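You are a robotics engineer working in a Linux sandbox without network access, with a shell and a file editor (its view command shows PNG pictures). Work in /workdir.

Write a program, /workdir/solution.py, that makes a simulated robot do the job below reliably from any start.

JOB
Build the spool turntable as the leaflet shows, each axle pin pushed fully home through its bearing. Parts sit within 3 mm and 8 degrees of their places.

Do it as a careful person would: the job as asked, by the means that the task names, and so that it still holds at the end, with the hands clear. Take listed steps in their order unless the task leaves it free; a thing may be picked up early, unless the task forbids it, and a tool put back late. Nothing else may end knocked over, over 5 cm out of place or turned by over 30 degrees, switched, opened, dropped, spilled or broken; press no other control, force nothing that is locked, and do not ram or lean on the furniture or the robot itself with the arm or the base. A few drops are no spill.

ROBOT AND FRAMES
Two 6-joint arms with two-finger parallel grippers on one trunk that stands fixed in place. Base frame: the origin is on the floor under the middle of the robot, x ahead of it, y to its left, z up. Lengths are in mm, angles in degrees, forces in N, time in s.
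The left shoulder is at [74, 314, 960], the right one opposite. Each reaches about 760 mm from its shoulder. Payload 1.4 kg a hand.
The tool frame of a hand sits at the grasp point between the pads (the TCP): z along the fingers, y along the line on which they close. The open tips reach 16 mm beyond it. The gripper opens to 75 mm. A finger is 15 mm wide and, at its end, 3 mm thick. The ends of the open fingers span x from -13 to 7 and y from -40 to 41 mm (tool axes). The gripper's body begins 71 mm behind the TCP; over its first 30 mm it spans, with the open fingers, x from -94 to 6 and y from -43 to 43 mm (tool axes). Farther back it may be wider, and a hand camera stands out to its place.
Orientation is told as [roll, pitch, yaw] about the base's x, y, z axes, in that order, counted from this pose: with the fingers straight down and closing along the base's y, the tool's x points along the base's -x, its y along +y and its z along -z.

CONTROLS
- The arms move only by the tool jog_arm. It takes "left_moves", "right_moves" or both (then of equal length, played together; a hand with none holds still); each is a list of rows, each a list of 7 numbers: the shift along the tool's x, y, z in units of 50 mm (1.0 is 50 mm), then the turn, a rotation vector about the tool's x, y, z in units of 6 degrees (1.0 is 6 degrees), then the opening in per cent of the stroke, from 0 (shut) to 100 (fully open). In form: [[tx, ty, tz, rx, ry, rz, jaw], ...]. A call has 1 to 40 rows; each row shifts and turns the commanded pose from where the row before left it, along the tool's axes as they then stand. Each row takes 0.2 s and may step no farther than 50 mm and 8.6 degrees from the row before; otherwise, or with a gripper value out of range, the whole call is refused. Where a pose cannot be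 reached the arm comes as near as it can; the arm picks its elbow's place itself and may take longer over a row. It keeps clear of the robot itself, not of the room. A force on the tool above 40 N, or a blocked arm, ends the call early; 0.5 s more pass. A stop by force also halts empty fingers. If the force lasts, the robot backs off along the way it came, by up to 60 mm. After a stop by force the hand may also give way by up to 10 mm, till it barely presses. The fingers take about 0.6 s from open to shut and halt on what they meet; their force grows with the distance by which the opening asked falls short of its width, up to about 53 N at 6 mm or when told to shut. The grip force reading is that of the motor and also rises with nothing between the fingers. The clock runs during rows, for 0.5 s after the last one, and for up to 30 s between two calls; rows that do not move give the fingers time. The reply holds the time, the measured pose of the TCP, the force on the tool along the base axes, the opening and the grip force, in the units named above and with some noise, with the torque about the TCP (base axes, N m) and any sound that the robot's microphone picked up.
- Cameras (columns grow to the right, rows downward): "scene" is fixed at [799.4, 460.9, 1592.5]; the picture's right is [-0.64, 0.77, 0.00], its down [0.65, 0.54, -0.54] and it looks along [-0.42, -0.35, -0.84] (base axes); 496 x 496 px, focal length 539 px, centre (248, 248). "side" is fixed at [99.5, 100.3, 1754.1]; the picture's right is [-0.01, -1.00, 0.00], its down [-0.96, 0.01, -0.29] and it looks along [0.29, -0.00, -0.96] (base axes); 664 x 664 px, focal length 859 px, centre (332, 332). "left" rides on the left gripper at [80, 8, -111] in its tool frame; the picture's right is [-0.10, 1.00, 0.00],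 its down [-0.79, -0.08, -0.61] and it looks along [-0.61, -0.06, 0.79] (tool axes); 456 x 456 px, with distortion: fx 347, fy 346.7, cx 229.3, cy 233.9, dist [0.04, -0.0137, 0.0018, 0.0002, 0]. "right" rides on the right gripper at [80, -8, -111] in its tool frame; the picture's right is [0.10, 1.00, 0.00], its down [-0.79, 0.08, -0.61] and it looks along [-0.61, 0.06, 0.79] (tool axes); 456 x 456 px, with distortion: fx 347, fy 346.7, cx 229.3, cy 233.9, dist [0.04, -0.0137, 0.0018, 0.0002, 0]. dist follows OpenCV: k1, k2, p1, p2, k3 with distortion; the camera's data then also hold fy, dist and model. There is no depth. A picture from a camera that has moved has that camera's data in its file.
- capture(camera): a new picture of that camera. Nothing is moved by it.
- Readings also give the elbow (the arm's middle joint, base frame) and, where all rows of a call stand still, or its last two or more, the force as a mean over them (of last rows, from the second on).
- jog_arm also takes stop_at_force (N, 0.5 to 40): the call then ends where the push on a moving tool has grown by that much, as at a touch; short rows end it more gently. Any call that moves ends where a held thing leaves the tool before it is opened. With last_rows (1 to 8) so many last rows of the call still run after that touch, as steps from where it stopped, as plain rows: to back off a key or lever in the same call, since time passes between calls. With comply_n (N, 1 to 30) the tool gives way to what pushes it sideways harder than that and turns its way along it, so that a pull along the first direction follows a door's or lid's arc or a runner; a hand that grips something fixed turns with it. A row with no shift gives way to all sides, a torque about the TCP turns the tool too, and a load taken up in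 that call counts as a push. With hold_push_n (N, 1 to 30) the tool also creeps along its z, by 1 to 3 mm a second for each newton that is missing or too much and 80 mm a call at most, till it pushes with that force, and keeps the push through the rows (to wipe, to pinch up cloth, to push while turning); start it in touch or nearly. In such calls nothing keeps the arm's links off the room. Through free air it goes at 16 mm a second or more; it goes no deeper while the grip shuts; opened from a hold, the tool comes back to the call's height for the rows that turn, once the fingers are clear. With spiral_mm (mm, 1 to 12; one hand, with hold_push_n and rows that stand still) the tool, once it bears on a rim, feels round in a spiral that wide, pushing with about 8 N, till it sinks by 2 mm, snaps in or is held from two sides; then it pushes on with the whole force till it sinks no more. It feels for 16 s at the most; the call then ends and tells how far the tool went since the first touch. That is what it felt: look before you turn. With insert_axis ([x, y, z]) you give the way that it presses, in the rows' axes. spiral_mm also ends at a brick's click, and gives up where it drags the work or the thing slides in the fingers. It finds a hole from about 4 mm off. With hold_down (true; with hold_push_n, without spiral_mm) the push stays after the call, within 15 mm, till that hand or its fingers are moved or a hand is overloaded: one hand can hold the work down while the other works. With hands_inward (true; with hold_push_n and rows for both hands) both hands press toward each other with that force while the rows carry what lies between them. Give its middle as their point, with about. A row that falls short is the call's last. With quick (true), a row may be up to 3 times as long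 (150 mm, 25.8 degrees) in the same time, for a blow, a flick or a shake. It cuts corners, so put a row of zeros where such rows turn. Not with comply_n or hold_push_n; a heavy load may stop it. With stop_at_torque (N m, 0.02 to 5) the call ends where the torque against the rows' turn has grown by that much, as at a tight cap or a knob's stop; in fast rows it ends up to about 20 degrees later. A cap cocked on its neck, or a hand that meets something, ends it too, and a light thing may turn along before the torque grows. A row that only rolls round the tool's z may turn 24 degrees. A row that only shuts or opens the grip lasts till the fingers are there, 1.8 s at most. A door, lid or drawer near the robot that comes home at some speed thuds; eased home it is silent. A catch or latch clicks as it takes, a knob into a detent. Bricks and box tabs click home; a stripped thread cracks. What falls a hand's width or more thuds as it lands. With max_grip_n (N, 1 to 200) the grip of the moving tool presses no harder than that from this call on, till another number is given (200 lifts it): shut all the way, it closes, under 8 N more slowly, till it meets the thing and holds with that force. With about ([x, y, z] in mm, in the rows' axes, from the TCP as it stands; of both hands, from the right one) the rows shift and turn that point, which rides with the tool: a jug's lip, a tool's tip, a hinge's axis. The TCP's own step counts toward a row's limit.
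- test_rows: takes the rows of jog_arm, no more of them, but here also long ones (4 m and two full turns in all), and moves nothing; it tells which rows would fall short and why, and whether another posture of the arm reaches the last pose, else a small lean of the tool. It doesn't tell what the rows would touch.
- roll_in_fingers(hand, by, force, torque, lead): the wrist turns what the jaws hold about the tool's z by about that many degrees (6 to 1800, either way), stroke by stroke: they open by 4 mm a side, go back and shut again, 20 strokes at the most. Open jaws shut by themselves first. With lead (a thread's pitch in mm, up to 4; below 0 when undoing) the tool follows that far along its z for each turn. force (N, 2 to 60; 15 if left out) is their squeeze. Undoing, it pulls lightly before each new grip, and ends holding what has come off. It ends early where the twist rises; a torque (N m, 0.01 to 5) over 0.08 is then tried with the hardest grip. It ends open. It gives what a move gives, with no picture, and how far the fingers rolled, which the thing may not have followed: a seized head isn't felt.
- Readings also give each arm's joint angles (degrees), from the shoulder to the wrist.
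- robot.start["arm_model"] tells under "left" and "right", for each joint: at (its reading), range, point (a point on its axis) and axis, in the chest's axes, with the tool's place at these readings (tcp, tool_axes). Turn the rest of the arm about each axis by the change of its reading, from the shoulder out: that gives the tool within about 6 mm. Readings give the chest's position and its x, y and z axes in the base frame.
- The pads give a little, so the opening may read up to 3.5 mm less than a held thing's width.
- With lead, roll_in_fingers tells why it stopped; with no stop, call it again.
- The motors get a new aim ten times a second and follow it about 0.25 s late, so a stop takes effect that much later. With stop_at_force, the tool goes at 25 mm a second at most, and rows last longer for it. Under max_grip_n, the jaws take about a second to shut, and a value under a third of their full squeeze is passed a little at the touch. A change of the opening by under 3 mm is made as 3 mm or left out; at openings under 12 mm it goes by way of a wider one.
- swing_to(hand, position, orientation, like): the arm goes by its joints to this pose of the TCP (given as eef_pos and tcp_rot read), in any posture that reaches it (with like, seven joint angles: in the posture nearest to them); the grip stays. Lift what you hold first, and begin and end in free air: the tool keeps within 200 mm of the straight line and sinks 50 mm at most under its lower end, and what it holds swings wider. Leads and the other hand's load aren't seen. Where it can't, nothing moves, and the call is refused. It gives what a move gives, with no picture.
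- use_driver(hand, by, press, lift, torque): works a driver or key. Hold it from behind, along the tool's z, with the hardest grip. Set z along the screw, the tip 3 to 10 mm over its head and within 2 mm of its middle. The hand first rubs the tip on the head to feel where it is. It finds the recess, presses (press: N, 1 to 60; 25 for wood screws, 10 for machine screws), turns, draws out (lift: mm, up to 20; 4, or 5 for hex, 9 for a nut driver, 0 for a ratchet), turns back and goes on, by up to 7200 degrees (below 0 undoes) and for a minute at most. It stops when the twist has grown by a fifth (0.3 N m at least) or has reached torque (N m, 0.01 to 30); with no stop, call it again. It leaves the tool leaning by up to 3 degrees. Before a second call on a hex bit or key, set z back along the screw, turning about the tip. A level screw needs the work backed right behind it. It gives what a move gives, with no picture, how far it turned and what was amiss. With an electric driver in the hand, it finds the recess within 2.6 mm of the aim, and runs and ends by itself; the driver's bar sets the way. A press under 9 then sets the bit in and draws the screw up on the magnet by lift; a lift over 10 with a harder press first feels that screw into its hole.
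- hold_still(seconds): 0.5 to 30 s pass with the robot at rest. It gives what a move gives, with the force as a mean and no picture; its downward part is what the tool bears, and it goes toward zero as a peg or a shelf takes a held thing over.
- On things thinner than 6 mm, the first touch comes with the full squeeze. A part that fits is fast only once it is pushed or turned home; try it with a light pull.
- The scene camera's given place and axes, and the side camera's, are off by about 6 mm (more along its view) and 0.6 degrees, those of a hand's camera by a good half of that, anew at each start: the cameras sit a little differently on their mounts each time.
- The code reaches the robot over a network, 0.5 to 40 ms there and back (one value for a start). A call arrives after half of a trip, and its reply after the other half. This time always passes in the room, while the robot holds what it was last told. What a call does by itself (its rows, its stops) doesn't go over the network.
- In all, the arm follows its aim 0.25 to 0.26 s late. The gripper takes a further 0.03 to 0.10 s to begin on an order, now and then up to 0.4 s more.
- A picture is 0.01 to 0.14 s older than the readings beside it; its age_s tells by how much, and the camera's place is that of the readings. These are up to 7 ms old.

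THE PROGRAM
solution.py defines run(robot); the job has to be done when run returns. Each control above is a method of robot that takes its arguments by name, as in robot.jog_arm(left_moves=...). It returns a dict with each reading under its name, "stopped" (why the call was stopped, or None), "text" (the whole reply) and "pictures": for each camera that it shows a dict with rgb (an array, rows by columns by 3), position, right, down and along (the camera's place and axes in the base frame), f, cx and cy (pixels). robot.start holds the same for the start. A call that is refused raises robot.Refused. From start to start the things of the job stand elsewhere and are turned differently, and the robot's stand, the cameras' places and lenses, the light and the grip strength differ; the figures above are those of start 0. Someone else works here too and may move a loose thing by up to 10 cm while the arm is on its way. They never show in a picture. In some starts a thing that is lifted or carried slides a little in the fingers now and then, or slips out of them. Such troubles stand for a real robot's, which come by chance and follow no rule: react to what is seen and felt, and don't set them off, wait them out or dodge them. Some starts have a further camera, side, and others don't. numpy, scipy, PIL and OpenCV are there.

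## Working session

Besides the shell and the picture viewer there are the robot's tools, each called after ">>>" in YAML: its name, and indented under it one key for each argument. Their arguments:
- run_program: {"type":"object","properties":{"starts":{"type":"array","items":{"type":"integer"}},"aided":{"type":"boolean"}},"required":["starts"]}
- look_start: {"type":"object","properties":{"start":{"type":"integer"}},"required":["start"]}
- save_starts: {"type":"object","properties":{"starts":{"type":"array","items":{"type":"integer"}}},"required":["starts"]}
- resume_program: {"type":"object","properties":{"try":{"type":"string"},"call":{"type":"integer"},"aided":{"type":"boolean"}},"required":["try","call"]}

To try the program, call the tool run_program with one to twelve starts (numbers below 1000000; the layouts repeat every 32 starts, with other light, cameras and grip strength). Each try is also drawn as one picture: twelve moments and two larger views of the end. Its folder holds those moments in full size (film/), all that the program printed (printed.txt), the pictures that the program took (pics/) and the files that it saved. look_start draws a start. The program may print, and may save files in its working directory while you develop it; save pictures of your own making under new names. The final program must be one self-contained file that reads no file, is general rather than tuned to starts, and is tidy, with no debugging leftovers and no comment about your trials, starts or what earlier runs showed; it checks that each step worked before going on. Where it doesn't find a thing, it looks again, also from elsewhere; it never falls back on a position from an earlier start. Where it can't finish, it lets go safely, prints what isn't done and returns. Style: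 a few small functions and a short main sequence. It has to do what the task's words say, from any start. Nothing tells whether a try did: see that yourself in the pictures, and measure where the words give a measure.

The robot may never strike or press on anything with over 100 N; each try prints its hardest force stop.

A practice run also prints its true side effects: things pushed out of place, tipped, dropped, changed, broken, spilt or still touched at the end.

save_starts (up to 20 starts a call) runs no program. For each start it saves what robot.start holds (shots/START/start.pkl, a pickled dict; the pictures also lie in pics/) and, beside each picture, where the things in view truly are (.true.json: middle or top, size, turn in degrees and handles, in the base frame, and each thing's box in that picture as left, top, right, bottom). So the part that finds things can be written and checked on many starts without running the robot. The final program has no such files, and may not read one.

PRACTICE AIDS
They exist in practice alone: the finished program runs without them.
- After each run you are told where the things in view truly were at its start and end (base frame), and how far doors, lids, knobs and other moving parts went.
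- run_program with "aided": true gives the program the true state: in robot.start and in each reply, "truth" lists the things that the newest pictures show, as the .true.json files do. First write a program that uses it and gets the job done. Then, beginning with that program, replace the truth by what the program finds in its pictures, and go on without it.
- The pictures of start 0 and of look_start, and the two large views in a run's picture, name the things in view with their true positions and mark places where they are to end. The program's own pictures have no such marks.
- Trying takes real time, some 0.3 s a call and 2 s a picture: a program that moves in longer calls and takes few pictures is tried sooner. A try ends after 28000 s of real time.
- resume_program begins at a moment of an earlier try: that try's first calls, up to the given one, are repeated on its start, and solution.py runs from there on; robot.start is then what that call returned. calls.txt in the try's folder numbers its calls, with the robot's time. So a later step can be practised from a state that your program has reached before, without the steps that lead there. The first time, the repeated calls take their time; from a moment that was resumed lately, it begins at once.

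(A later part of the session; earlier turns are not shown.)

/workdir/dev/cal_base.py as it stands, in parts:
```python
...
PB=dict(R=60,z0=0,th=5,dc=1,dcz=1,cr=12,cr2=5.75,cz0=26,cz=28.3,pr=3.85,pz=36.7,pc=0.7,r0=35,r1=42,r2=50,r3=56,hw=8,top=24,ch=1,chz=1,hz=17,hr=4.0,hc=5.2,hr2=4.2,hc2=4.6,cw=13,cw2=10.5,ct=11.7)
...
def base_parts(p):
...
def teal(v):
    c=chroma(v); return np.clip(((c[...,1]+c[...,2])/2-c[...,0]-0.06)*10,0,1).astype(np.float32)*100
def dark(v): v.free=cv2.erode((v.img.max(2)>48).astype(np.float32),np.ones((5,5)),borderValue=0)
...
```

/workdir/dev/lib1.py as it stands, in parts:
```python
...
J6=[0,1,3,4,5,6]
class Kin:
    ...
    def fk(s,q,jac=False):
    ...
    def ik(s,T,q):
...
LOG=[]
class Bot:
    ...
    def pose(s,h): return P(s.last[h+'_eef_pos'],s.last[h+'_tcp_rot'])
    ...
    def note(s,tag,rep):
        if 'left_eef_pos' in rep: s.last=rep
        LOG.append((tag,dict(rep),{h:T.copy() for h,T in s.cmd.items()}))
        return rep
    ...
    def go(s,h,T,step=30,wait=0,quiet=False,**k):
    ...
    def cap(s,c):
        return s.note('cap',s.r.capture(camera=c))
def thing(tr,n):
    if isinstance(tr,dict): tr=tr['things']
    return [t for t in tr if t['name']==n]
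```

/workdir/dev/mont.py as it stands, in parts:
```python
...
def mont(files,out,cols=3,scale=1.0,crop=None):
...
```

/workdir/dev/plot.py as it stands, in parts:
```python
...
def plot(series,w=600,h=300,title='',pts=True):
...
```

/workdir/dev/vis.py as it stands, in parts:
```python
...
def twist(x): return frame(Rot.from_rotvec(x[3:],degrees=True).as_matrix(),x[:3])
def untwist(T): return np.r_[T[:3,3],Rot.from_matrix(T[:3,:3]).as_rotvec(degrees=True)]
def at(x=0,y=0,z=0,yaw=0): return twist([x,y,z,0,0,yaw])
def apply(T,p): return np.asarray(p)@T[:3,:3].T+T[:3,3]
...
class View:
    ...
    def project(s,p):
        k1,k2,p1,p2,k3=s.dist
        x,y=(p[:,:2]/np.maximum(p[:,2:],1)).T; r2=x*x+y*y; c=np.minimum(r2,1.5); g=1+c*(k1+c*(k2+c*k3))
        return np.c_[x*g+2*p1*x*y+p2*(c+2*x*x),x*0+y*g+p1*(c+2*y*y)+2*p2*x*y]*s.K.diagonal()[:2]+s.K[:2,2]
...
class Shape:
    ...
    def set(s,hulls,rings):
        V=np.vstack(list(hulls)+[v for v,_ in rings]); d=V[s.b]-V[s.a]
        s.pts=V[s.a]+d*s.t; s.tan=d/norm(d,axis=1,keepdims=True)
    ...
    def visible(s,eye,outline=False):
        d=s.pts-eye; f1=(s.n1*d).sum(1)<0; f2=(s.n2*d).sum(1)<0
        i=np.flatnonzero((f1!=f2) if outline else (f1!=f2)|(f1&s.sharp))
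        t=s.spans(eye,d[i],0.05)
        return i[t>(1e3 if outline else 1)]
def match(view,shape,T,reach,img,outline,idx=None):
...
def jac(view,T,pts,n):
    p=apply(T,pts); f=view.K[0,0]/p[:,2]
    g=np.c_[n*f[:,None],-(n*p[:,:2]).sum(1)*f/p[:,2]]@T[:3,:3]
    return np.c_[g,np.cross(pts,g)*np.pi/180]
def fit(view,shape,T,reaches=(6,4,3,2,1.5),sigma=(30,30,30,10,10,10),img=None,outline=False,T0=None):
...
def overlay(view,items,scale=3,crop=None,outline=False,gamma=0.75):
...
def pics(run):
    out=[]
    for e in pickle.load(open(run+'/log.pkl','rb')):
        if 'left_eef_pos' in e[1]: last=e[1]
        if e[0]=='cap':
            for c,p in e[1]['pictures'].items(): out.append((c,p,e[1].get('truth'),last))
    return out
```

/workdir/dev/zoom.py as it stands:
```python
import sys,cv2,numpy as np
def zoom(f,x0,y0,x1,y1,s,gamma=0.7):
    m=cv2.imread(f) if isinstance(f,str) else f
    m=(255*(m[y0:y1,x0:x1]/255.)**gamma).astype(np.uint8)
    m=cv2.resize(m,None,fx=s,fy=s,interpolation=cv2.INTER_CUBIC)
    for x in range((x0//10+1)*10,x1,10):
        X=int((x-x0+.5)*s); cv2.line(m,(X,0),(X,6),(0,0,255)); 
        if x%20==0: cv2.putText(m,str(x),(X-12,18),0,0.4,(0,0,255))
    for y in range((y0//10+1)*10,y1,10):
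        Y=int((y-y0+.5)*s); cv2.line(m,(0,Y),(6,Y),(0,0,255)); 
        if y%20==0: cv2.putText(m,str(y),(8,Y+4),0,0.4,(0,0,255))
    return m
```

View /workdir/pics/m1.png

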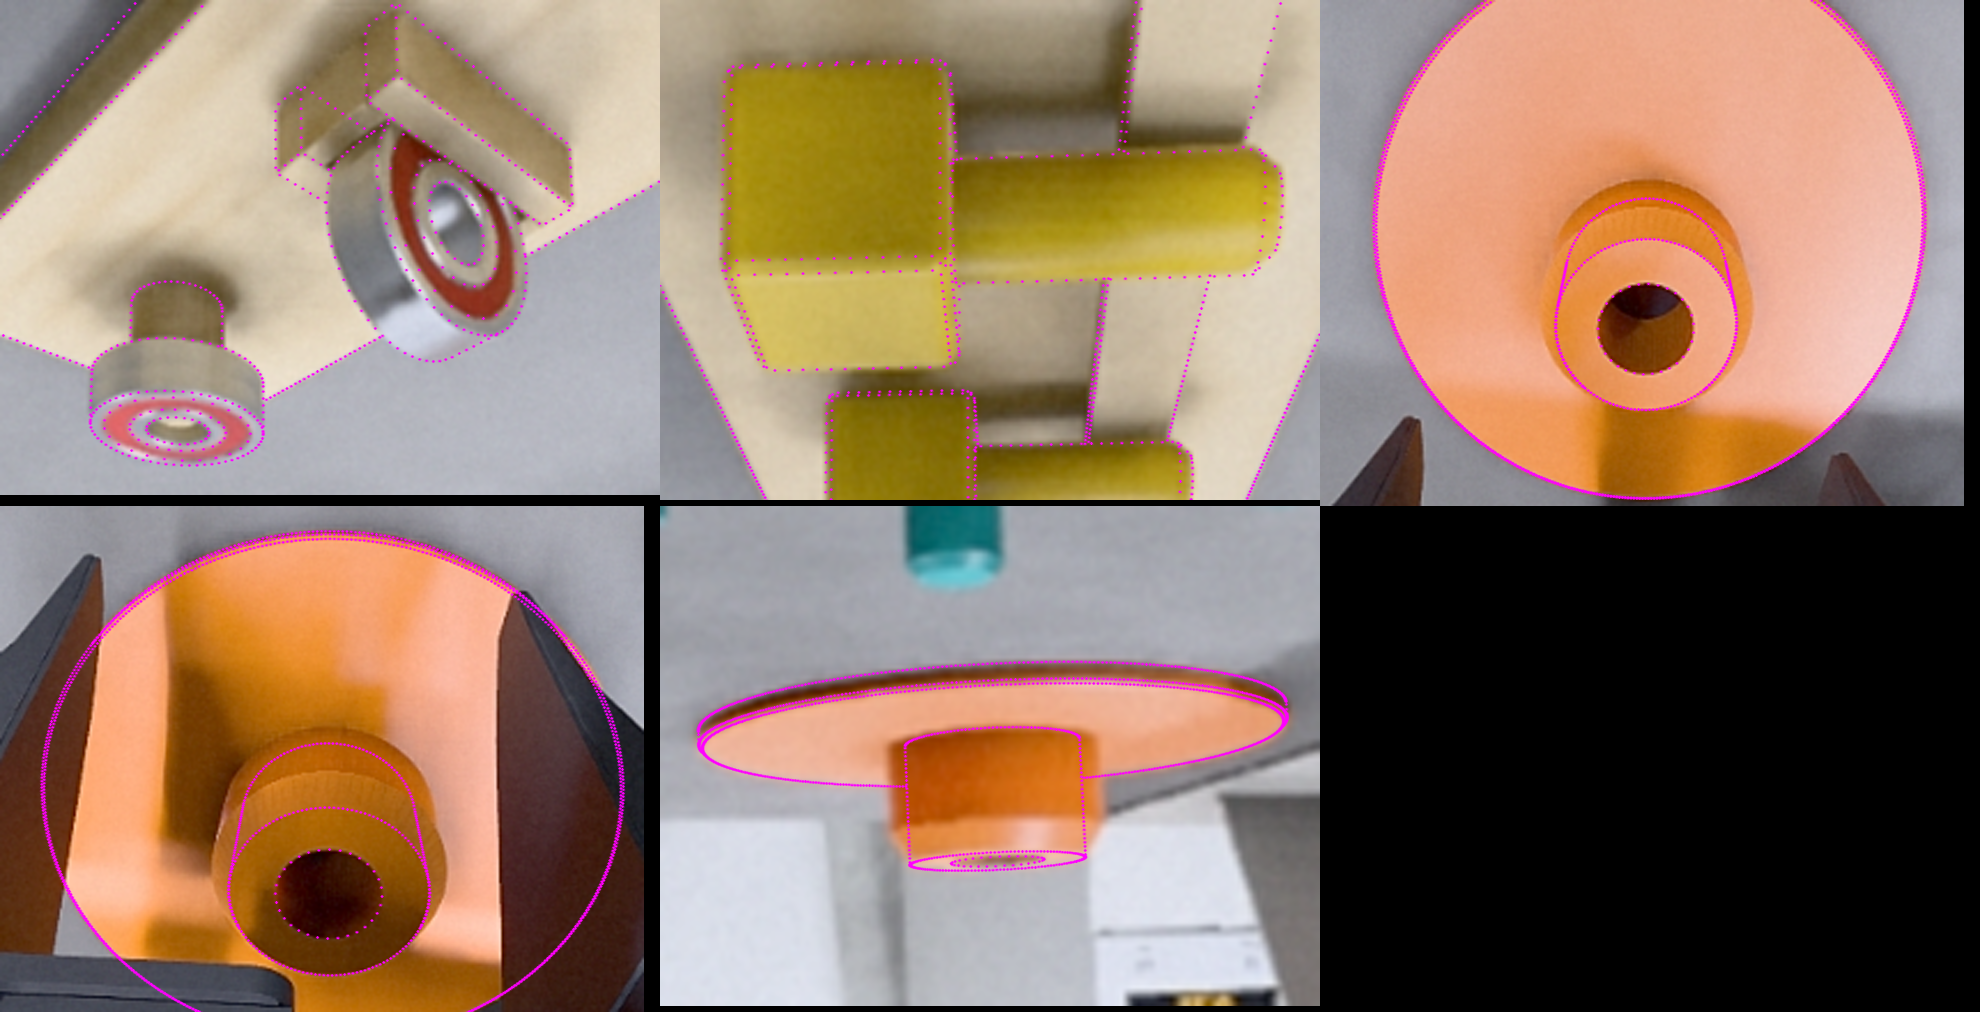

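```bash
cd /workdir
python3 - <<'E'
import sys; sys.path.insert(0,'dev')
from zoom import *; from mont import mont
d='runs/007_start0/pics/'
mont([zoom(d+'060_right.png',150,170,330,370,4,0.5),zoom(d+'055_right.png',130,170,330,370,4,0.5),zoom('runs/007_start1/pics/002_side.png',200,340,350,470,4,0.5),zoom('runs/007_start1/pics/011_side.png',230,320,400,470,4,0.5)],'pics/m1.png',2)
E
```

```text
(no output)
```

View /workdir/pics/m1.png

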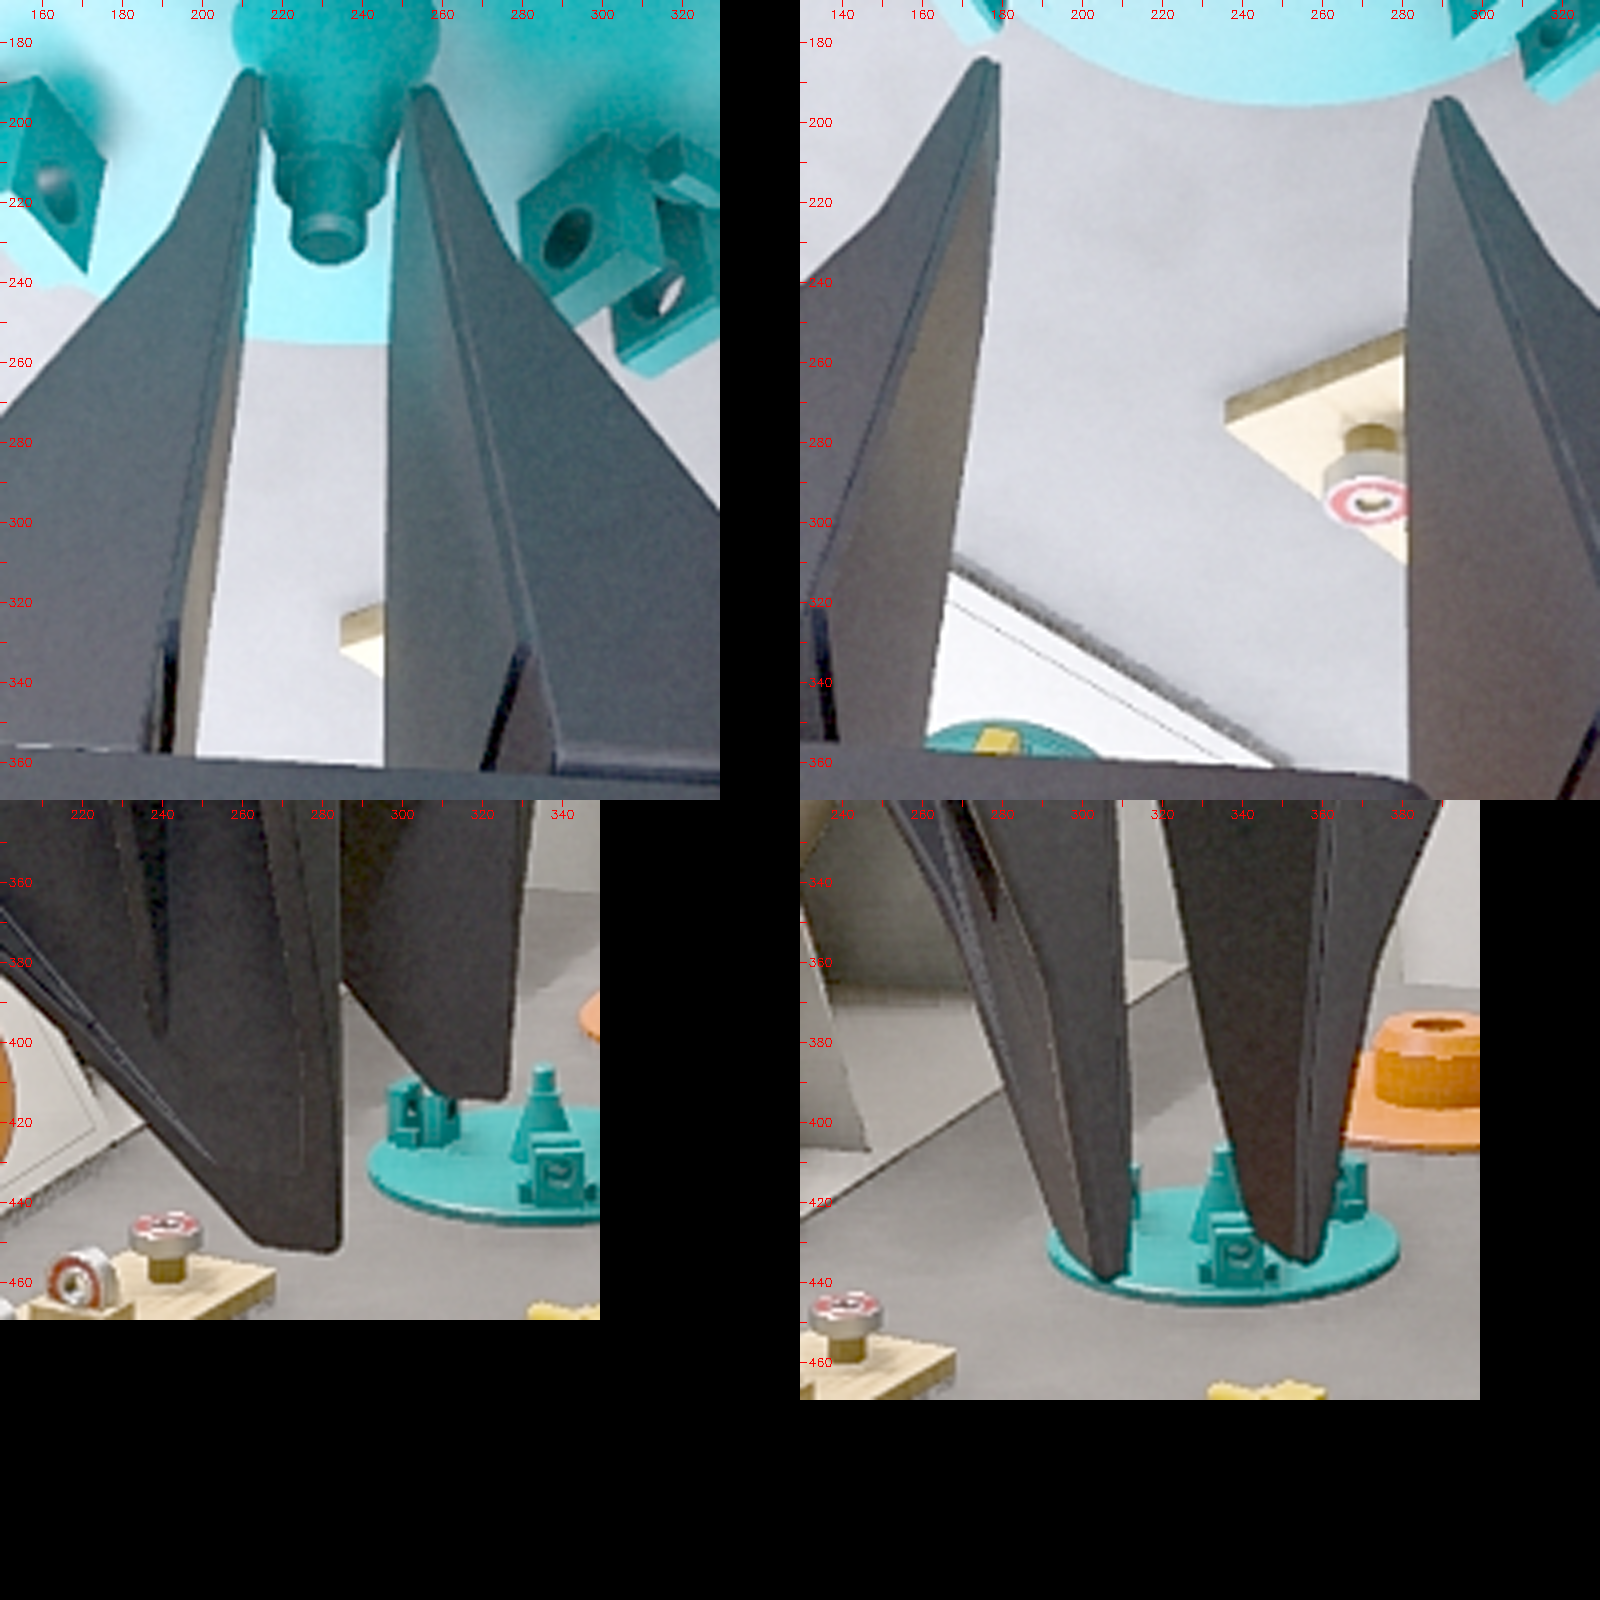

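```bash
cd /workdir; cat > dev/cal_fing.py <<'E'
import sys; sys.path.insert(0,'dev')
from vis import *; from mont import mont; from lib1 import P as POSE
class O:
    def __init__(s,p): s.__dict__.update(p)
PF=dict(xa=6,za=12,d0=0.3,t0=2.5,xb=-4,zb=12,db=0,xk=6,zk=-14,t1=7,xc=-38,dc=0.5,t2=24,xr=6)
def fingers(p,w):
    o=O(p); H=[]
    for s in (-1,1):
        f=lambda L: np.array([[x,s*(w/2+d),z] for x,d,z in L])
        H.append(f([(o.xa,o.d0,o.za),(o.xa,o.t0,o.za),(o.xb,o.db,o.zb),(o.xb,o.t0,o.zb),(o.xk,o.t1,o.zk),(o.xk,1.5,o.zk),(o.xc,o.dc,-26),(o.xc,4,-26)]))
        H.append(f([(o.xk,o.t1,o.zk),(o.xk,2,o.zk),(o.xr,o.t2,-50),(o.xr,3,-50),(-30,3,-45),(-20,3,-20)]))
    return H,[]
D=[]
for i in range(32):
    s=pickle.load(open(f'shots/{i}/start.pkl','rb'))
    for h in ('left','right'):
        v=View(s['pictures'][h]); T=inv(v.pose)@POSE(s[h+'_eef_pos'],s[h+'_tcp_rot']); D.append([v,[s[h+'_gripper_width']],T,T.copy(),[v]])
        if i<4: print(h,inv(T)[:3,3],T[:3,:3].round(3).tolist(),v.K[[0,1,0,1],[0,1,2,2]],v.dist)
B=pics('runs/007_start0'); C=pics('runs/007_start1')
for k in (19,21,24): D[1][1].append(B[k][3]['right_gripper_width']); D[1][4].append(View(B[k][1]))
for k in (7,): D[2][1].append(C[k][3]['left_gripper_width']); D[2][4].append(View(C[k][1]))
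P=dict(PF); free=list(P); m=len(free); W=np.diag(1/np.array([2,2,2,.25,.25,.25])**2)
for reach in (12,10,8,6,4,3,2,2,1.5):
    H=np.eye(m+6*len(D))*0; g=np.zeros(len(H)); H[:m,:m]+=np.eye(m)/3**2; g[:m]-=np.array([P[k]-PF[k] for k in free])/9; Q=[]; cache={}
    for j,(v0,ws,T,T0,vs) in enumerate(D):
        ix=np.r_[:m,m+6*j:m+6*j+6]
        for v,w in zip(vs,ws):
            w=round(w) if w>74 else w
            if w not in cache:
                S=Shape(*fingers(P,w)); base=S.pts.copy(); dP=[]
                for k in free:
                    R=dict(P); R[k]+=.01; S.set(*fingers(R,w)); dP.append((S.pts-base)/.01)
                S.set(*fingers(P,w)); cache[w]=S,np.array(dP)
            S,dP=cache[w]; i=S.visible(inv(T)[:3,3],True); i=i[(S.pts[i,2]>-45)&(S.pts[i,0]>-34)&((S.pts[i,2]>-24)|(S.pts[i,0]>0))]
            i,q,n,wt=match(v,S,T,reach,v.img,True,i)
            r=((q-v.project(apply(T,S.pts[i])))*n).sum(1); u=wt/(1+(r/(.3*reach))**2)*.3; J=jac(v,T,S.pts[i],n)
            JJ=np.c_[np.einsum('kij,ij->ik',dP[:,i],J[:,:3]),J]; H[np.ix_(ix,ix)]+=JJ.T@(JJ*u[:,None]); g[ix]+=JJ.T@(u*r); Q.append(np.mean(wt*(abs(r)<.8)))
        # prior about the camera centre
        e=inv(T0)[:3,3]; A=np.eye(6); A[:3,3:]=-np.cross(np.eye(3),e)*np.pi/180; WW=A.T@W@A
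        H[np.ix_(ix[m:],ix[m:])]+=WW; g[ix[m:]]-=WW@untwist(inv(T0)@T)
    d=np.linalg.solve(H,g)
    for k,x in zip(free,d): P[k]+=x
    for j in range(len(D)): D[j][2]=D[j][2]@twist(d[m+6*j:m+6*j+6])
print(np.round(Q,2)); print({k:round(float(v),2) for k,v in P.items()})
E=np.array([untwist(inv(d[3])@d[2]) for d in D]); print(E.mean(0),E.std(0),abs(E).max(0))
mont([overlay(D[j][4][k],[(Shape(*fingers(P,D[j][1][k])),D[j][2])],2.6,(90,165,370,370),True,.5) for j,k in [(1,0),(1,2),(2,1),(7,0)]],'pics/m1.png',2)
E
python3 dev/cal_fing.py
```

```text
left [  80.02    8.4  -111.64] [[-0.096, 0.995, -0.0], [-0.787, -0.076, -0.612], [-0.609, -0.058, 0.791]] [347.  346.7 229.3 233.9] [ 0.04 -0.01  0.    0.    0.  ]
right [  80.45   -6.35 -110.38] [[0.098, 0.995, 0.001], [-0.787, 0.078, -0.612], [-0.61, 0.06, 0.791]] [347.  346.7 229.3 233.9] [ 0.04 -0.01  0.    0.    0.  ]
left [  80.63    8.83 -111.62] [[-0.099, 0.995, 0.0], [-0.786, -0.078, -0.613], [-0.61, -0.061, 0.79]] [347.  346.7 229.3 233.9] [ 0.04 -0.01  0.    0.    0.  ]
right [  81.49   -6.8  -110.62] [[0.096, 0.995, -0.0], [-0.786, 0.076, -0.613], [-0.611, 0.059, 0.79]] [347.  346.7 229.3 233.9] [ 0.04 -0.01  0.    0.    0.  ]
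left [  81.32    7.8  -111.52] [[-0.099, 0.995, -0.0], [-0.786, -0.078, -0.613], [-0.61, -0.061, 0.79]] [347.  346.7 229.3 233.9] [ 0.04 -0.01  0.    0.    0.  ]
right [  81.42   -8.52 -110.53] [[0.097, 0.995, 0.001], [-0.787, 0.077, -0.612], [-0.61, 0.058, 0.791]] [347.  346.7 229.3 233.9] [ 0.04 -0.01  0.    0.    0.  ]
left [  80.95    8.59 -111.49] [[-0.097, 0.995, 0.0], [-0.787, -0.077, -0.612], [-0.609, -0.06, 0.791]] [347.  346.7 229.3 233.9] [ 0.04 -0.01  0.    0.    0.  ]
right [  81.23   -6.91 -110.67] [[0.097, 0.995, -0.0], [-0.787, 0.077, -0.613], [-0.61, 0.06, 0.79]] [347.  346.7 229.3 233.9] [ 0.04 -0.01  0.    0.    0.  ]
[0.93 0.93 0.97 0.97 0.97 0.93 0.97 0.96 0.94 0.9  0.95 0.95 0.29 0.94 0.91 0.94 0.94 0.94 0.94 0.22 0.95 0.95 0.95 0.91 0.93 0.95 0.96 0.96 0.48 0.86 0.52 0.96 0.91 0.31 0.88 0.94 0.95 0.94 0.92
 0.88 0.94 0.93 0.96 0.96 0.94 0.96 0.96 0.96 0.95 0.95 0.92 0.95 0.94 0.94 0.96 0.5  0.87 0.87 0.28 0.95 0.95 0.92 0.93 0.96 0.95 0.95 0.95 0.92]
{'xa': 6.25, 'za': 14.27, 'd0': 0.09, 't0': 2.84, 'xb': -5.76, 'zb': 13.03, 'db': -0.18, 'xk': 6.56, 'zk': -13.07, 't1': 7.47, 'xc': -40.06, 'dc': 1.21, 't2': 22.6, 'xr': 6.85}
[-0.01  0.38  0.06 -0.01  0.    0.01] [2.42 2.15 3.55 0.16 0.14 0.12] [5.65 4.77 7.55 0.4  0.42 0.35]
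```

View /workdir/pics/m1.png

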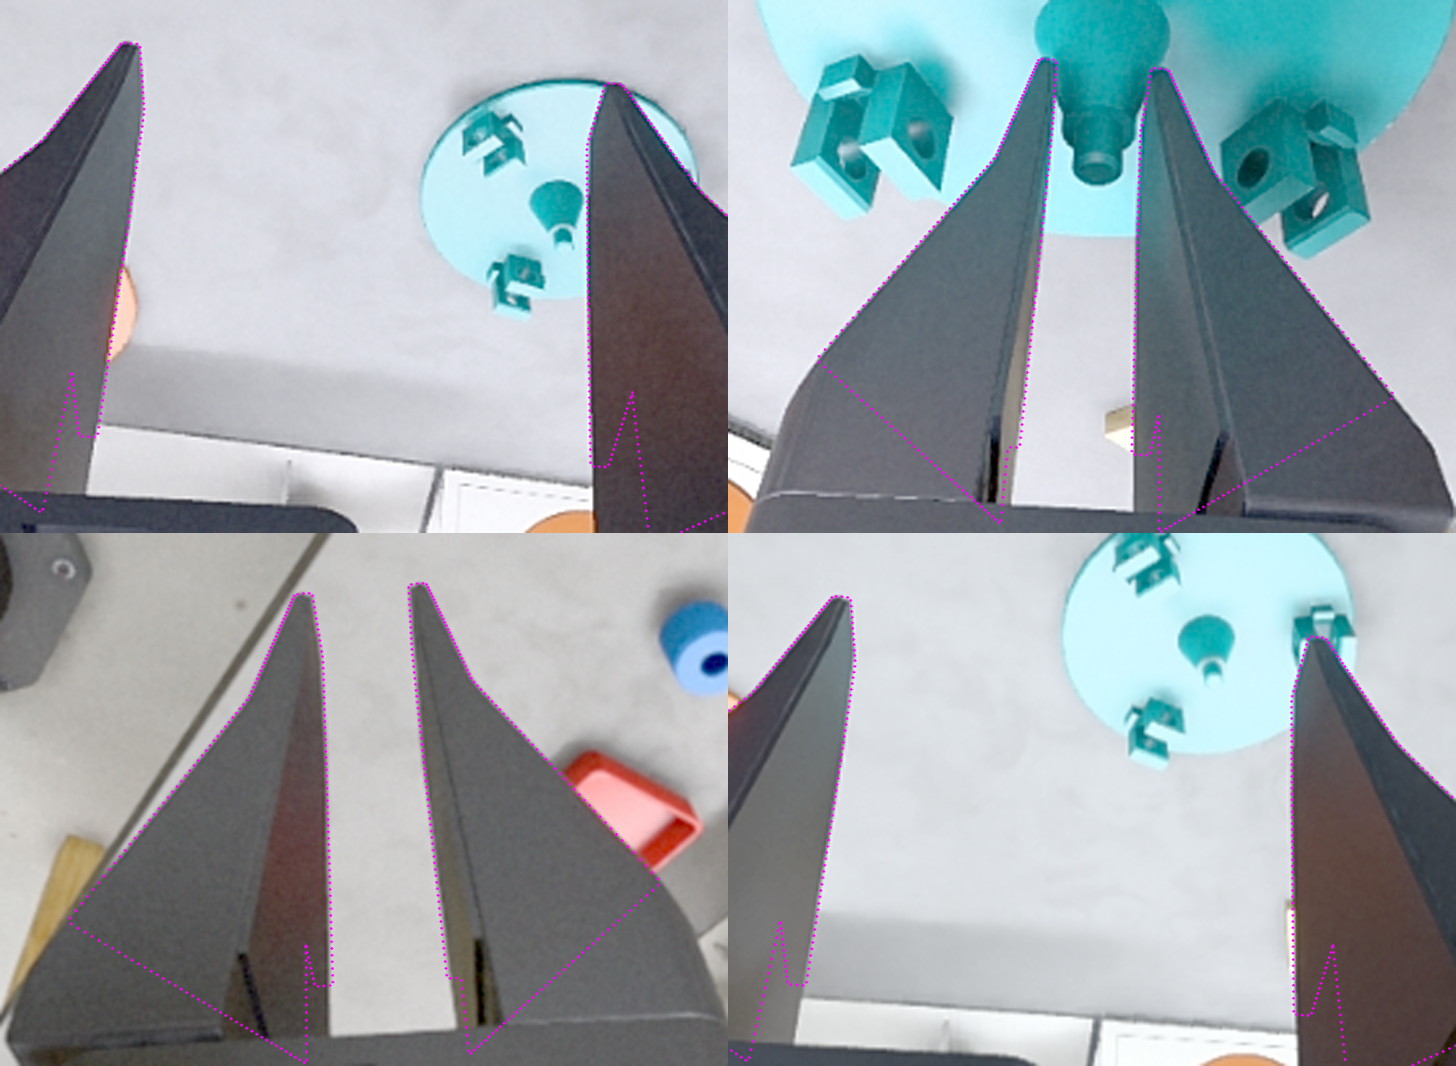

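```bash
cd /workdir
cat > dev/e4.py <<'E'
def run(robot):
    b=Bot(robot); rng=np.random.default_rng(1); tr=robot.start['truth']
    base=np.array(thing(tr,'teal turntable base')[0]['centre'])
    b.go('right',P([300,-300,960],[0,0,0]))
    h='left'; K=b.kin[h]
    T=P(base+[-10,10,110],[0,-25,-40]); b.go(h,T); T=P(base+[-10,10,60],[0,-25,-40]); b.go(h,T,wait=3); q0=K.ik(T,b.q(h))
    db=np.array([.4,1.4,.85,.7,.55,.5]); mid=np.array([0,.2,.15,0,0,0]); D=[]
    for i in range(270):
        q=K.ik(b.pose(h),b.q(h)); hold=[0,1,3][i%3]
        sg=np.where(rng.uniform(size=6)<0.5+(q0-q)/4,1,-1)
        amp=sg*(db+rng.uniform(-.1,[2.0,1.2,1.0][i%3],6))*(rng.uniform(size=6)<.7)
        c0=K.ik(b.cmd[h],q)
        rows=b.rows(h,K.fk(q-mid))+b.rows(h,K.fk(q-mid+amp),48,8.5)+[[0,0,0,0,0,0,100]]*hold+b.rows(h,K.fk(q-mid),48,8.5)
        b.note('go',robot.jog_arm(left_moves=rows))
        q1=K.ik(b.pose(h),b.q(h)); D.append((hold,len(rows),amp,q1-q,b.q(h),q1))
        if i%12==0: b.cap(h)
    pickle.dump(LOG,open('log.pkl','wb')); pickle.dump(D,open('d.pkl','wb'))
E
cat dev/lib1.py dev/e4.py > solution.py
```

```text
(no output)
```

>>> run_program:
  starts: [18]
  aided: true

```text
start 18: the program ran to its end; ended at 387 s after 296 calls; force stops 0; side effects: none; picture: runs/008_start18/film.png
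truly, at the start (base frame, mm): teal turntable base middle [423.0, 21.0, 748.0], turned 99.0 degrees; skate bearing middle [482.0, 324.0, 750.0], turned -142.0 degrees; yellow axle pin middle [358.0, 286.0, 745.0], turned -92.0 degrees; skate bearing middle [484.0, 279.0, 750.0], turned -143.0 degrees; yellow axle pin middle [356.0, 240.0, 745.0], turned -92.0 degrees; skate bearing middle [487.0, 233.0, 750.0], turned -143.0 degrees; yellow axle pin middle [354.0, 194.0, 745.0], turned -92.0 degrees; skate bearing middle [489.0, 189.0, 751.0], turned -87.0 degrees; orange spool platter middle [462.0, -200.0, 746.0], turned -156.0 degrees; pin board middle [356.0, 240.0, 736.0], turned -92.0 degrees; bearing stand middle [486.0, 257.0, 741.0], turned -87.0 degrees; turntable leaflet middle [729.0, 235.0, 863.0], turned -90.0 degrees; red scrap tray middle [510.0, 570.0, 741.0], turned -90.0 degrees
truly, at the end (base frame, mm): teal turntable base middle [423.0, 21.0, 748.0], turned 99.0 degrees; skate bearing middle [482.0, 324.0, 750.0], turned -142.0 degrees; yellow axle pin middle [358.0, 286.0, 745.0], turned -92.0 degrees; skate bearing middle [484.0, 279.0, 750.0], turned -143.0 degrees; yellow axle pin middle [356.0, 240.0, 745.0], turned -92.0 degrees; skate bearing middle [487.0, 233.0, 750.0], turned -143.0 degrees; yellow axle pin middle [354.0, 194.0, 745.0], turned -92.0 degrees; skate bearing middle [489.0, 189.0, 751.0], turned -87.0 degrees; orange spool platter middle [462.0, -200.0, 746.0], turned -156.0 degrees; pin board middle [356.0, 240.0, 736.0], turned -92.0 degrees; bearing stand middle [486.0, 257.0, 741.0], turned -87.0 degrees; turntable leaflet middle [729.0, 235.0, 863.0], turned -90.0 degrees; winder leaflet middle [731.0, -190.0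, 863.0], turned 90.0 degrees
right go [ 300. -300.  960.] [0. 0. 0.] err [ 1.7  2.1 -4.6] dq [ 0.4  0.6  0.3 -0.8  0.3  1.9] None [-0.1, 0.2, -1.4] t 2.4
left go [413.  31. 858.] [  0. -25. -40.] err [-5.8  4.8  2.5] dq [ 0.1 -0.9  0.5  1.5  0.7  1.3] None [-1.3, -0.1, -0.3] t 4.8
left go [413.  31. 808.] [  0. -25. -40.] err [ 2.3 -0.9  6.9] dq [ 0.1 -0.6 -0.7  0.9  0.7  0.8] None [0.0, -0.5, 0.7] t 6.3
```

```bash
cd /workdir; cat > dev/a4.py <<'E'
import sys; sys.path.insert(0,'dev')
from cal_base import *; from plot import plot; from lib1 import P as POSE
D=pickle.load(open('runs/008_start18/d.pkl','rb')); ims=[]
for hold in (0,1,3):
    A=np.array([d[2] for d in D if d[0]==hold]); M=np.array([d[3] for d in D if d[0]==hold])
    print(hold,'idle sd',[round(M[A[:,j]==0,j].std(),3) for j in range(6)])
    for j in range(6):
        ims.append(plot([(A[A[:,j]>0,j],M[A[:,j]>0,j],0),(-A[A[:,j]<0,j],-M[A[:,j]<0,j],0)],330,300,f'hold{hold} j{j} move vs amp'))
mont(ims,'pics/m1.png',6)
PB.update(cr2=6,cz0=23,cz=28,pr=3.9,pz=37,pc=1,hr=4.1,hc=5.2,hr2=4.2,hc2=5.2); S=Shape(*base_parts(PB)); O=[]
for c,p,tr,last in pics('runs/008_start18'):
    v=View(p); dark(v); T=inv(v.pose)@at(423,21,730,99-150)
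    T,q,n=fit(v,S,T,(40,30,20,12,8,5,3),(10,10,10,3,3,5),teal(v),True); T,q,n=fit(v,S,T,(5,4,3,2,1.5))
    O.append(np.r_[untwist(v.pose@T),q,p['age_s']*10])
print(np.array(O)[:8]); print(np.array(O).std(0))
E
python3 dev/a4.py
```

```text
0 idle sd [np.float64(0.092), np.float64(0.03), np.float64(0.084), np.float64(0.098), np.float64(0.076), np.float64(0.056)]
1 idle sd [np.float64(0.06), np.float64(0.042), np.float64(0.096), np.float64(0.083), np.float64(0.059), np.float64(0.051)]
3 idle sd [np.float64(0.058), np.float64(0.043), np.float64(0.107), np.float64(0.115), np.float64(0.06), np.float64(0.048)]
[[419.35   8.01 736.87  -3.32  -2.15 -46.52   0.77   0.41]
 [420.5   10.51 736.93  -3.24  -2.17 -46.31   0.77   0.35]
 [420.03  10.06 736.75  -3.29  -2.09 -46.3    0.75   0.21]
 [418.58   8.74 736.56  -3.38  -2.03 -46.43   0.75   0.4 ]
 [419.76  10.06 736.54  -3.36  -2.15 -46.31   0.75   0.48]
 [419.4    8.24 736.71  -3.53  -2.17 -46.39   0.76   0.34]
 [419.26  11.93 735.7   -3.32  -1.84 -46.17   0.77   0.44]
 [419.31   7.53 737.1   -3.39  -2.19 -46.58   0.74   0.2 ]]
[0.72 1.16 0.38 0.09 0.09 0.11 0.01 0.09]
```

View /workdir/pics/m1.png

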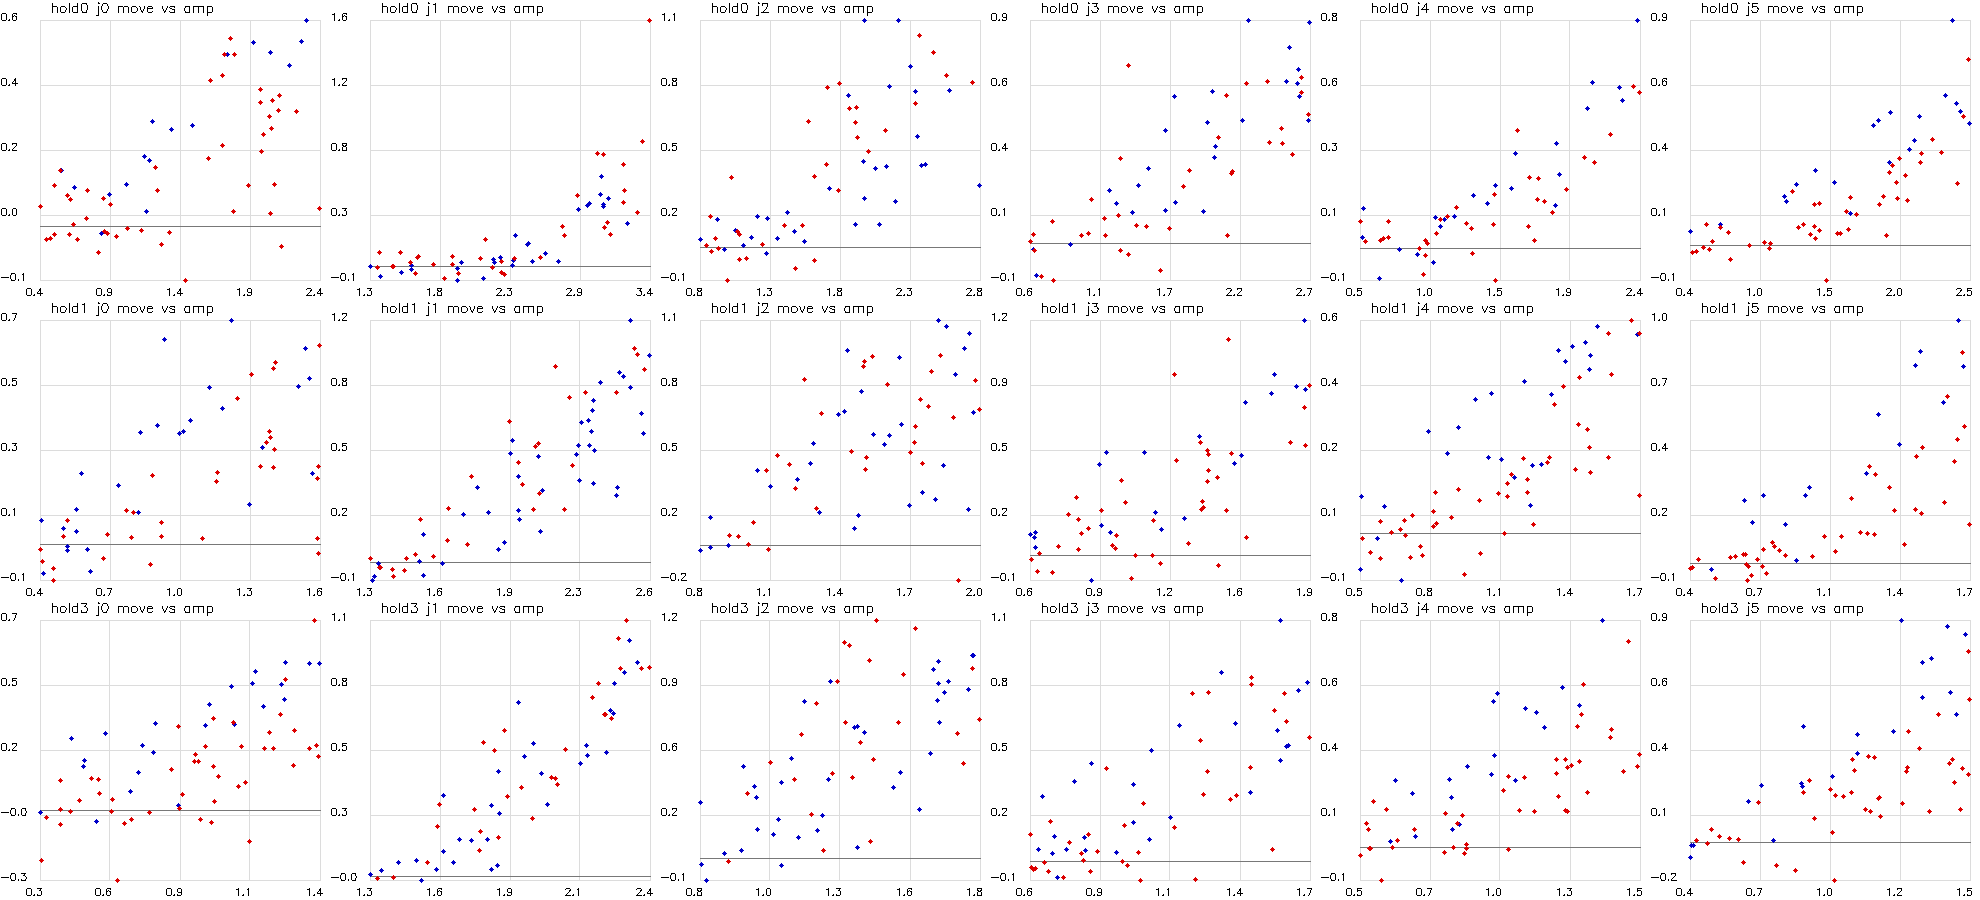

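```bash
cd /workdir; cat > dev/a4b.py <<'E'
import sys; sys.path.insert(0,'dev')
from cal_base import *; from plot import plot; from lib1 import P as POSE, Kin, J6
L=pickle.load(open('runs/008_start18/log.pkl','rb')); K=Kin(L[0][1],'left')
D=pickle.load(open('runs/008_start18/d.pkl','rb'))
PB.update(cr2=6,cz0=23,cz=28,pr=3.9,pz=37,pc=1,hr=4.1,hc=5.2,hr2=4.2,hc2=5.2); S=Shape(*base_parts(PB)); O=[];Ts=[]
for c,p,tr,last in pics('runs/008_start18'):
    v=View(p); dark(v); T=inv(v.pose)@at(419.5,9,736.7,-46.4)@twist([0,0,0,-.7,-3.9,0])
    T,q,n=fit(v,S,T,(10,8,5,3),(10,10,10,3,3,5),teal(v),True); T,q,n=fit(v,S,T,(5,4,3,2,1.5)); Ts.append((v.pose,T,last))
B0=Ts[0][0]@Ts[0][1]; rows=[]
for k,(C,T,last) in enumerate(Ts):
    M=POSE(last['left_eef_pos'],last['left_tcp_rot']); q=np.array(last['left_joint angles'])[J6]
    Mt=B0@inv(T)@inv(C)@M; dq=K.ik(Mt,q)-K.ik(M,q); i=12*k
    print(dq,'| last moves j0',np.array([D[j][3][0] for j in range(max(0,i-2),i+1)]),'amp',D[i][2].round(1),D[i][0])
E
python3 dev/a4b.py
```

```text
[ 0.  0.  0. -0.  0. -0.] | last moves j0 [-0.35] amp [-2.  -0.   1.9 -0.7 -2.  -1.5] 0
[ 0.31  0.13 -0.2   0.08 -0.03  0.11] | last moves j0 [-0.6   0.42  0.11] amp [ 0.6  2.4 -1.1 -2.1  1.  -0. ] 0
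[ 0.25  0.06 -0.11 -0.03  0.01  0.03] | last moves j0 [-0.22  0.47  0.19] amp [ 0.  -2.1 -1.  -0.  -0.   0.7] 0
[ 0.06  0.08 -0.19  0.01  0.07 -0.06] | last moves j0 [-0.11 -0.04 -0.1 ] amp [-1.2 -0.  -0.  -2.4  0.   0. ] 0
[ 0.27  0.14 -0.34  0.2   0.09  0.04] | last moves j0 [ 0.12 -0.12 -0.06] amp [-0.4  2.9  1.3 -1.3 -1.7  2.5] 0
[ 0.14  0.07 -0.19  0.2   0.19 -0.07] | last moves j0 [-0.34  0.03 -0.06] amp [-0.9 -1.8  0.  -2.6 -0.9 -1.6] 0
[ 0.43  0.08 -0.35 -0.03  0.11  0.04] | last moves j0 [ 0.04 -0.01  0.51] amp [ 1.9  2.3 -2.8 -2.5  1.4 -0. ] 0
[-0.01  0.01  0.03  0.01  0.09  0.03] | last moves j0 [ 0.13  0.4  -0.26] amp [-2.   3.2  0.   2.   0.6  0. ] 0
[ 0.03  0.04  0.   -0.05 -0.01  0.  ] | last moves j0 [-0.07 -0.08 -0.52] amp [-1.7  0.  -1.8 -0.  -0.  -2.5] 0
[ 0.4  -0.06  0.02 -0.02  0.16  0.01] | last moves j0 [-0.55 -0.03  0.49] amp [ 2.   1.4 -1.9 -0.   0.  -0.6] 0
[ 0.31  0.06 -0.11  0.01  0.14 -0.01] | last moves j0 [-0.02  0.14  0.19] amp [ 1.2  0.   0.9 -1.8  0.  -1.6] 0
[ 0.06  0.09 -0.15  0.04  0.02  0.02] | last moves j0 [ 0.59  0.19 -0.32] amp [-2.1  0.  -1.4 -2.5  1.4 -0. ] 0
[ 0.02 -0.   -0.    0.21  0.28 -0.04] | last moves j0 [ 0.02 -0.5  -0.04] amp [-0.   2.2 -1.8  2.6  2.1 -1.6] 0
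[ 0.1   0.16 -0.31  0.23 -0.04  0.02] | last moves j0 [ 0.41  0.19 -0.23] amp [-1.7 -1.5  1.9  2.2 -1.4 -1.9] 0
[ 0.11  0.21 -0.45  0.25  0.08 -0.03] | last moves j0 [ 0.01 -0.24 -0.19] amp [-1.6 -0.   0.  -2.6  2.  -0. ] 0
[ 0.    0.2  -0.36  0.13  0.03  0.  ] | last moves j0 [ 0.61 -0.01 -0.12] amp [-2.1  3.   1.  -1.2  0.   2.4] 0
[ 0.    0.15 -0.3   0.15  0.06 -0.12] | last moves j0 [ 0.08 -0.17 -0.04] amp [-1.8 -3.2  2.4  0.  -0.  -0. ] 0
[ 0.14  0.19 -0.34  0.04  0.05 -0.04] | last moves j0 [-0.23 -0.17 -0.09] amp [-0.6  0.   0.   0.   0.   1.1] 0
[ 0.21  0.21 -0.4   0.11 -0.06 -0.01] | last moves j0 [-0.04 -0.2  -0.  ] amp [-0.  -1.9 -1.9  1.9  1.1 -2. ] 0
[-0.01  0.1  -0.38  0.32  0.08 -0.1 ] | last moves j0 [-0.02  0.12  0.04] amp [-0.4 -0.   0.  -1.2 -1.8 -0. ] 0
[-0.07  0.13 -0.46  0.33 -0.03 -0.22] | last moves j0 [0.67 0.26 0.04] amp [-0.7 -2.4  0.  -2.1 -0.  -1.4] 0
[ 0.06  0.12 -0.46  0.29 -0.05 -0.1 ] | last moves j0 [ 0.04 -0.    0.06] amp [-2.1 -3.3  2.  -0.  -1.  -1.9] 0
[ 0.08  0.14 -0.4   0.2  -0.06 -0.12] | last moves j0 [-0.23 -0.16  0.  ] amp [-1.  -1.7 -0.8  2.  -1.4 -0.9] 0
```

```bash
cd /workdir
cat > dev/a5.py <<'E'
import sys; sys.path.insert(0,'dev')
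from lib1 import *
import json,glob
for run in ['runs/006_start0','runs/006_start1']:
    L=pickle.load(open(run+'/log.pkl','rb')); K=Kin(L[0][1],'left'); X=[];Y=[]
    for t,r,c in L[2:]:
        q=np.array(r['left_joint angles'])[J6]; _,J=K.fk(q,True)
        tau=(J[:3].T*180/np.pi/1000)@np.array(r.get('left_mean force',r['left_wrist_force']))+J[3:].T@np.array(r['left_moment'])
        X.append(q-K.ik(c['left'],q)); Y.append(tau)
    X=np.array(X);Y=np.array(Y)
    print([np.polyfit(X[:,j],Y[:,j],1).round(3).tolist() for j in range(6)])
print(L[0][1]['arm_model']['left']['range'])
for i in range(32):
    s=pickle.load(open(f'shots/{i}/start.pkl','rb')); T={}
    for f in glob.glob(f'shots/{i}/pics/*.true.json'):
        for t in json.load(open(f))['things']: T[t['name']]=t
    print(i,[ (n[:8],T[n]['centre'][:2],T[n]['yaw']) for n in ('turntable leaflet','red scrap tray') if n in T],end='; ')
E
python3 dev/a5.py
```

```text
[[0.175, 0.003], [0.002, 0.061], [0.527, -0.05], [-0.18, 0.025], [-0.01, 0.0], [0.037, 0.0]]
[[0.225, 0.011], [-0.0, 0.031], [0.552, -0.092], [-0.222, -0.014], [-0.022, -0.001], [0.04, 0.003]]
[[-148.0, 173.0], [-88.0, 118.0], [0.0, 0.0], [2.0, 175.0], [-88.0, 88.0], [2.0, 178.0], [-118.0, 118.0]]
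0 [('red scra', [510.0, 570.0], -90.0)]; 1 [('red scra', [510.0, 520.0], -90.0)]; 2 [('red scra', [510.0, 620.0], -90.0)]; 3 []; 4 [('red scra', [560.0, 520.0], -90.0)]; 5 [('red scra', [560.0, 520.0], -90.0)]; 6 [('red scra', [510.0, 570.0], -90.0)]; 7 [('turntabl', [729.0, 285.0], -90.0), ('red scra', [510.0, 620.0], -90.0)]; 8 [('turntabl', [729.0, 235.0], -90.0)]; 9 [('red scra', [510.0, 570.0], -90.0)]; 10 [('red scra', [560.0, 470.0], -90.0)]; 11 [('turntabl', [679.0, 285.0], -90.0), ('red scra', [460.0, 620.0], -90.0)]; 12 []; 13 [('turntabl', [729.0, 185.0], -90.0), ('red scra', [510.0, 520.0], -90.0)]; 14 [('turntabl', [729.0, 135.0], -90.0), ('red scra', [510.0, 470.0], -90.0)]; 15 []; 16 [('red scra', [460.0, 670.0], -90.0)]; 17 []; 18 [('turntabl', [729.0, 235.0], -90.0), ('red scra', [510.0, 570.0], -90.0)]; 19 [('turntabl', [679.0, 285.0], -90.0)]; 20 [('red scra', [560.0, 620.0], -90.0)]; 21 []; 22 [('red scra', [560.0, 520.0], -90.0)]; 23 [('turntabl', [679.0, 335.0], -90.0)]; 24 [('red scra', [510.0, 620.0], -90.0)]; 25 [('red scra', [510.0, 570.0], -90.0)]; 26 []; 27 [('red scra', [560.0, 520.0], -90.0)]; 28 [('red scra', [560.0, 470.0], -90.0)]; 29 [('red scra', [510.0, 620.0], -90.0)]; 30 [('turntabl', [729.0, 285.0], -90.0)]; 31 [('turntabl', [729.0, 185.0], -90.0), ('red scra', [510.0, 520.0], -90.0)]; 
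```

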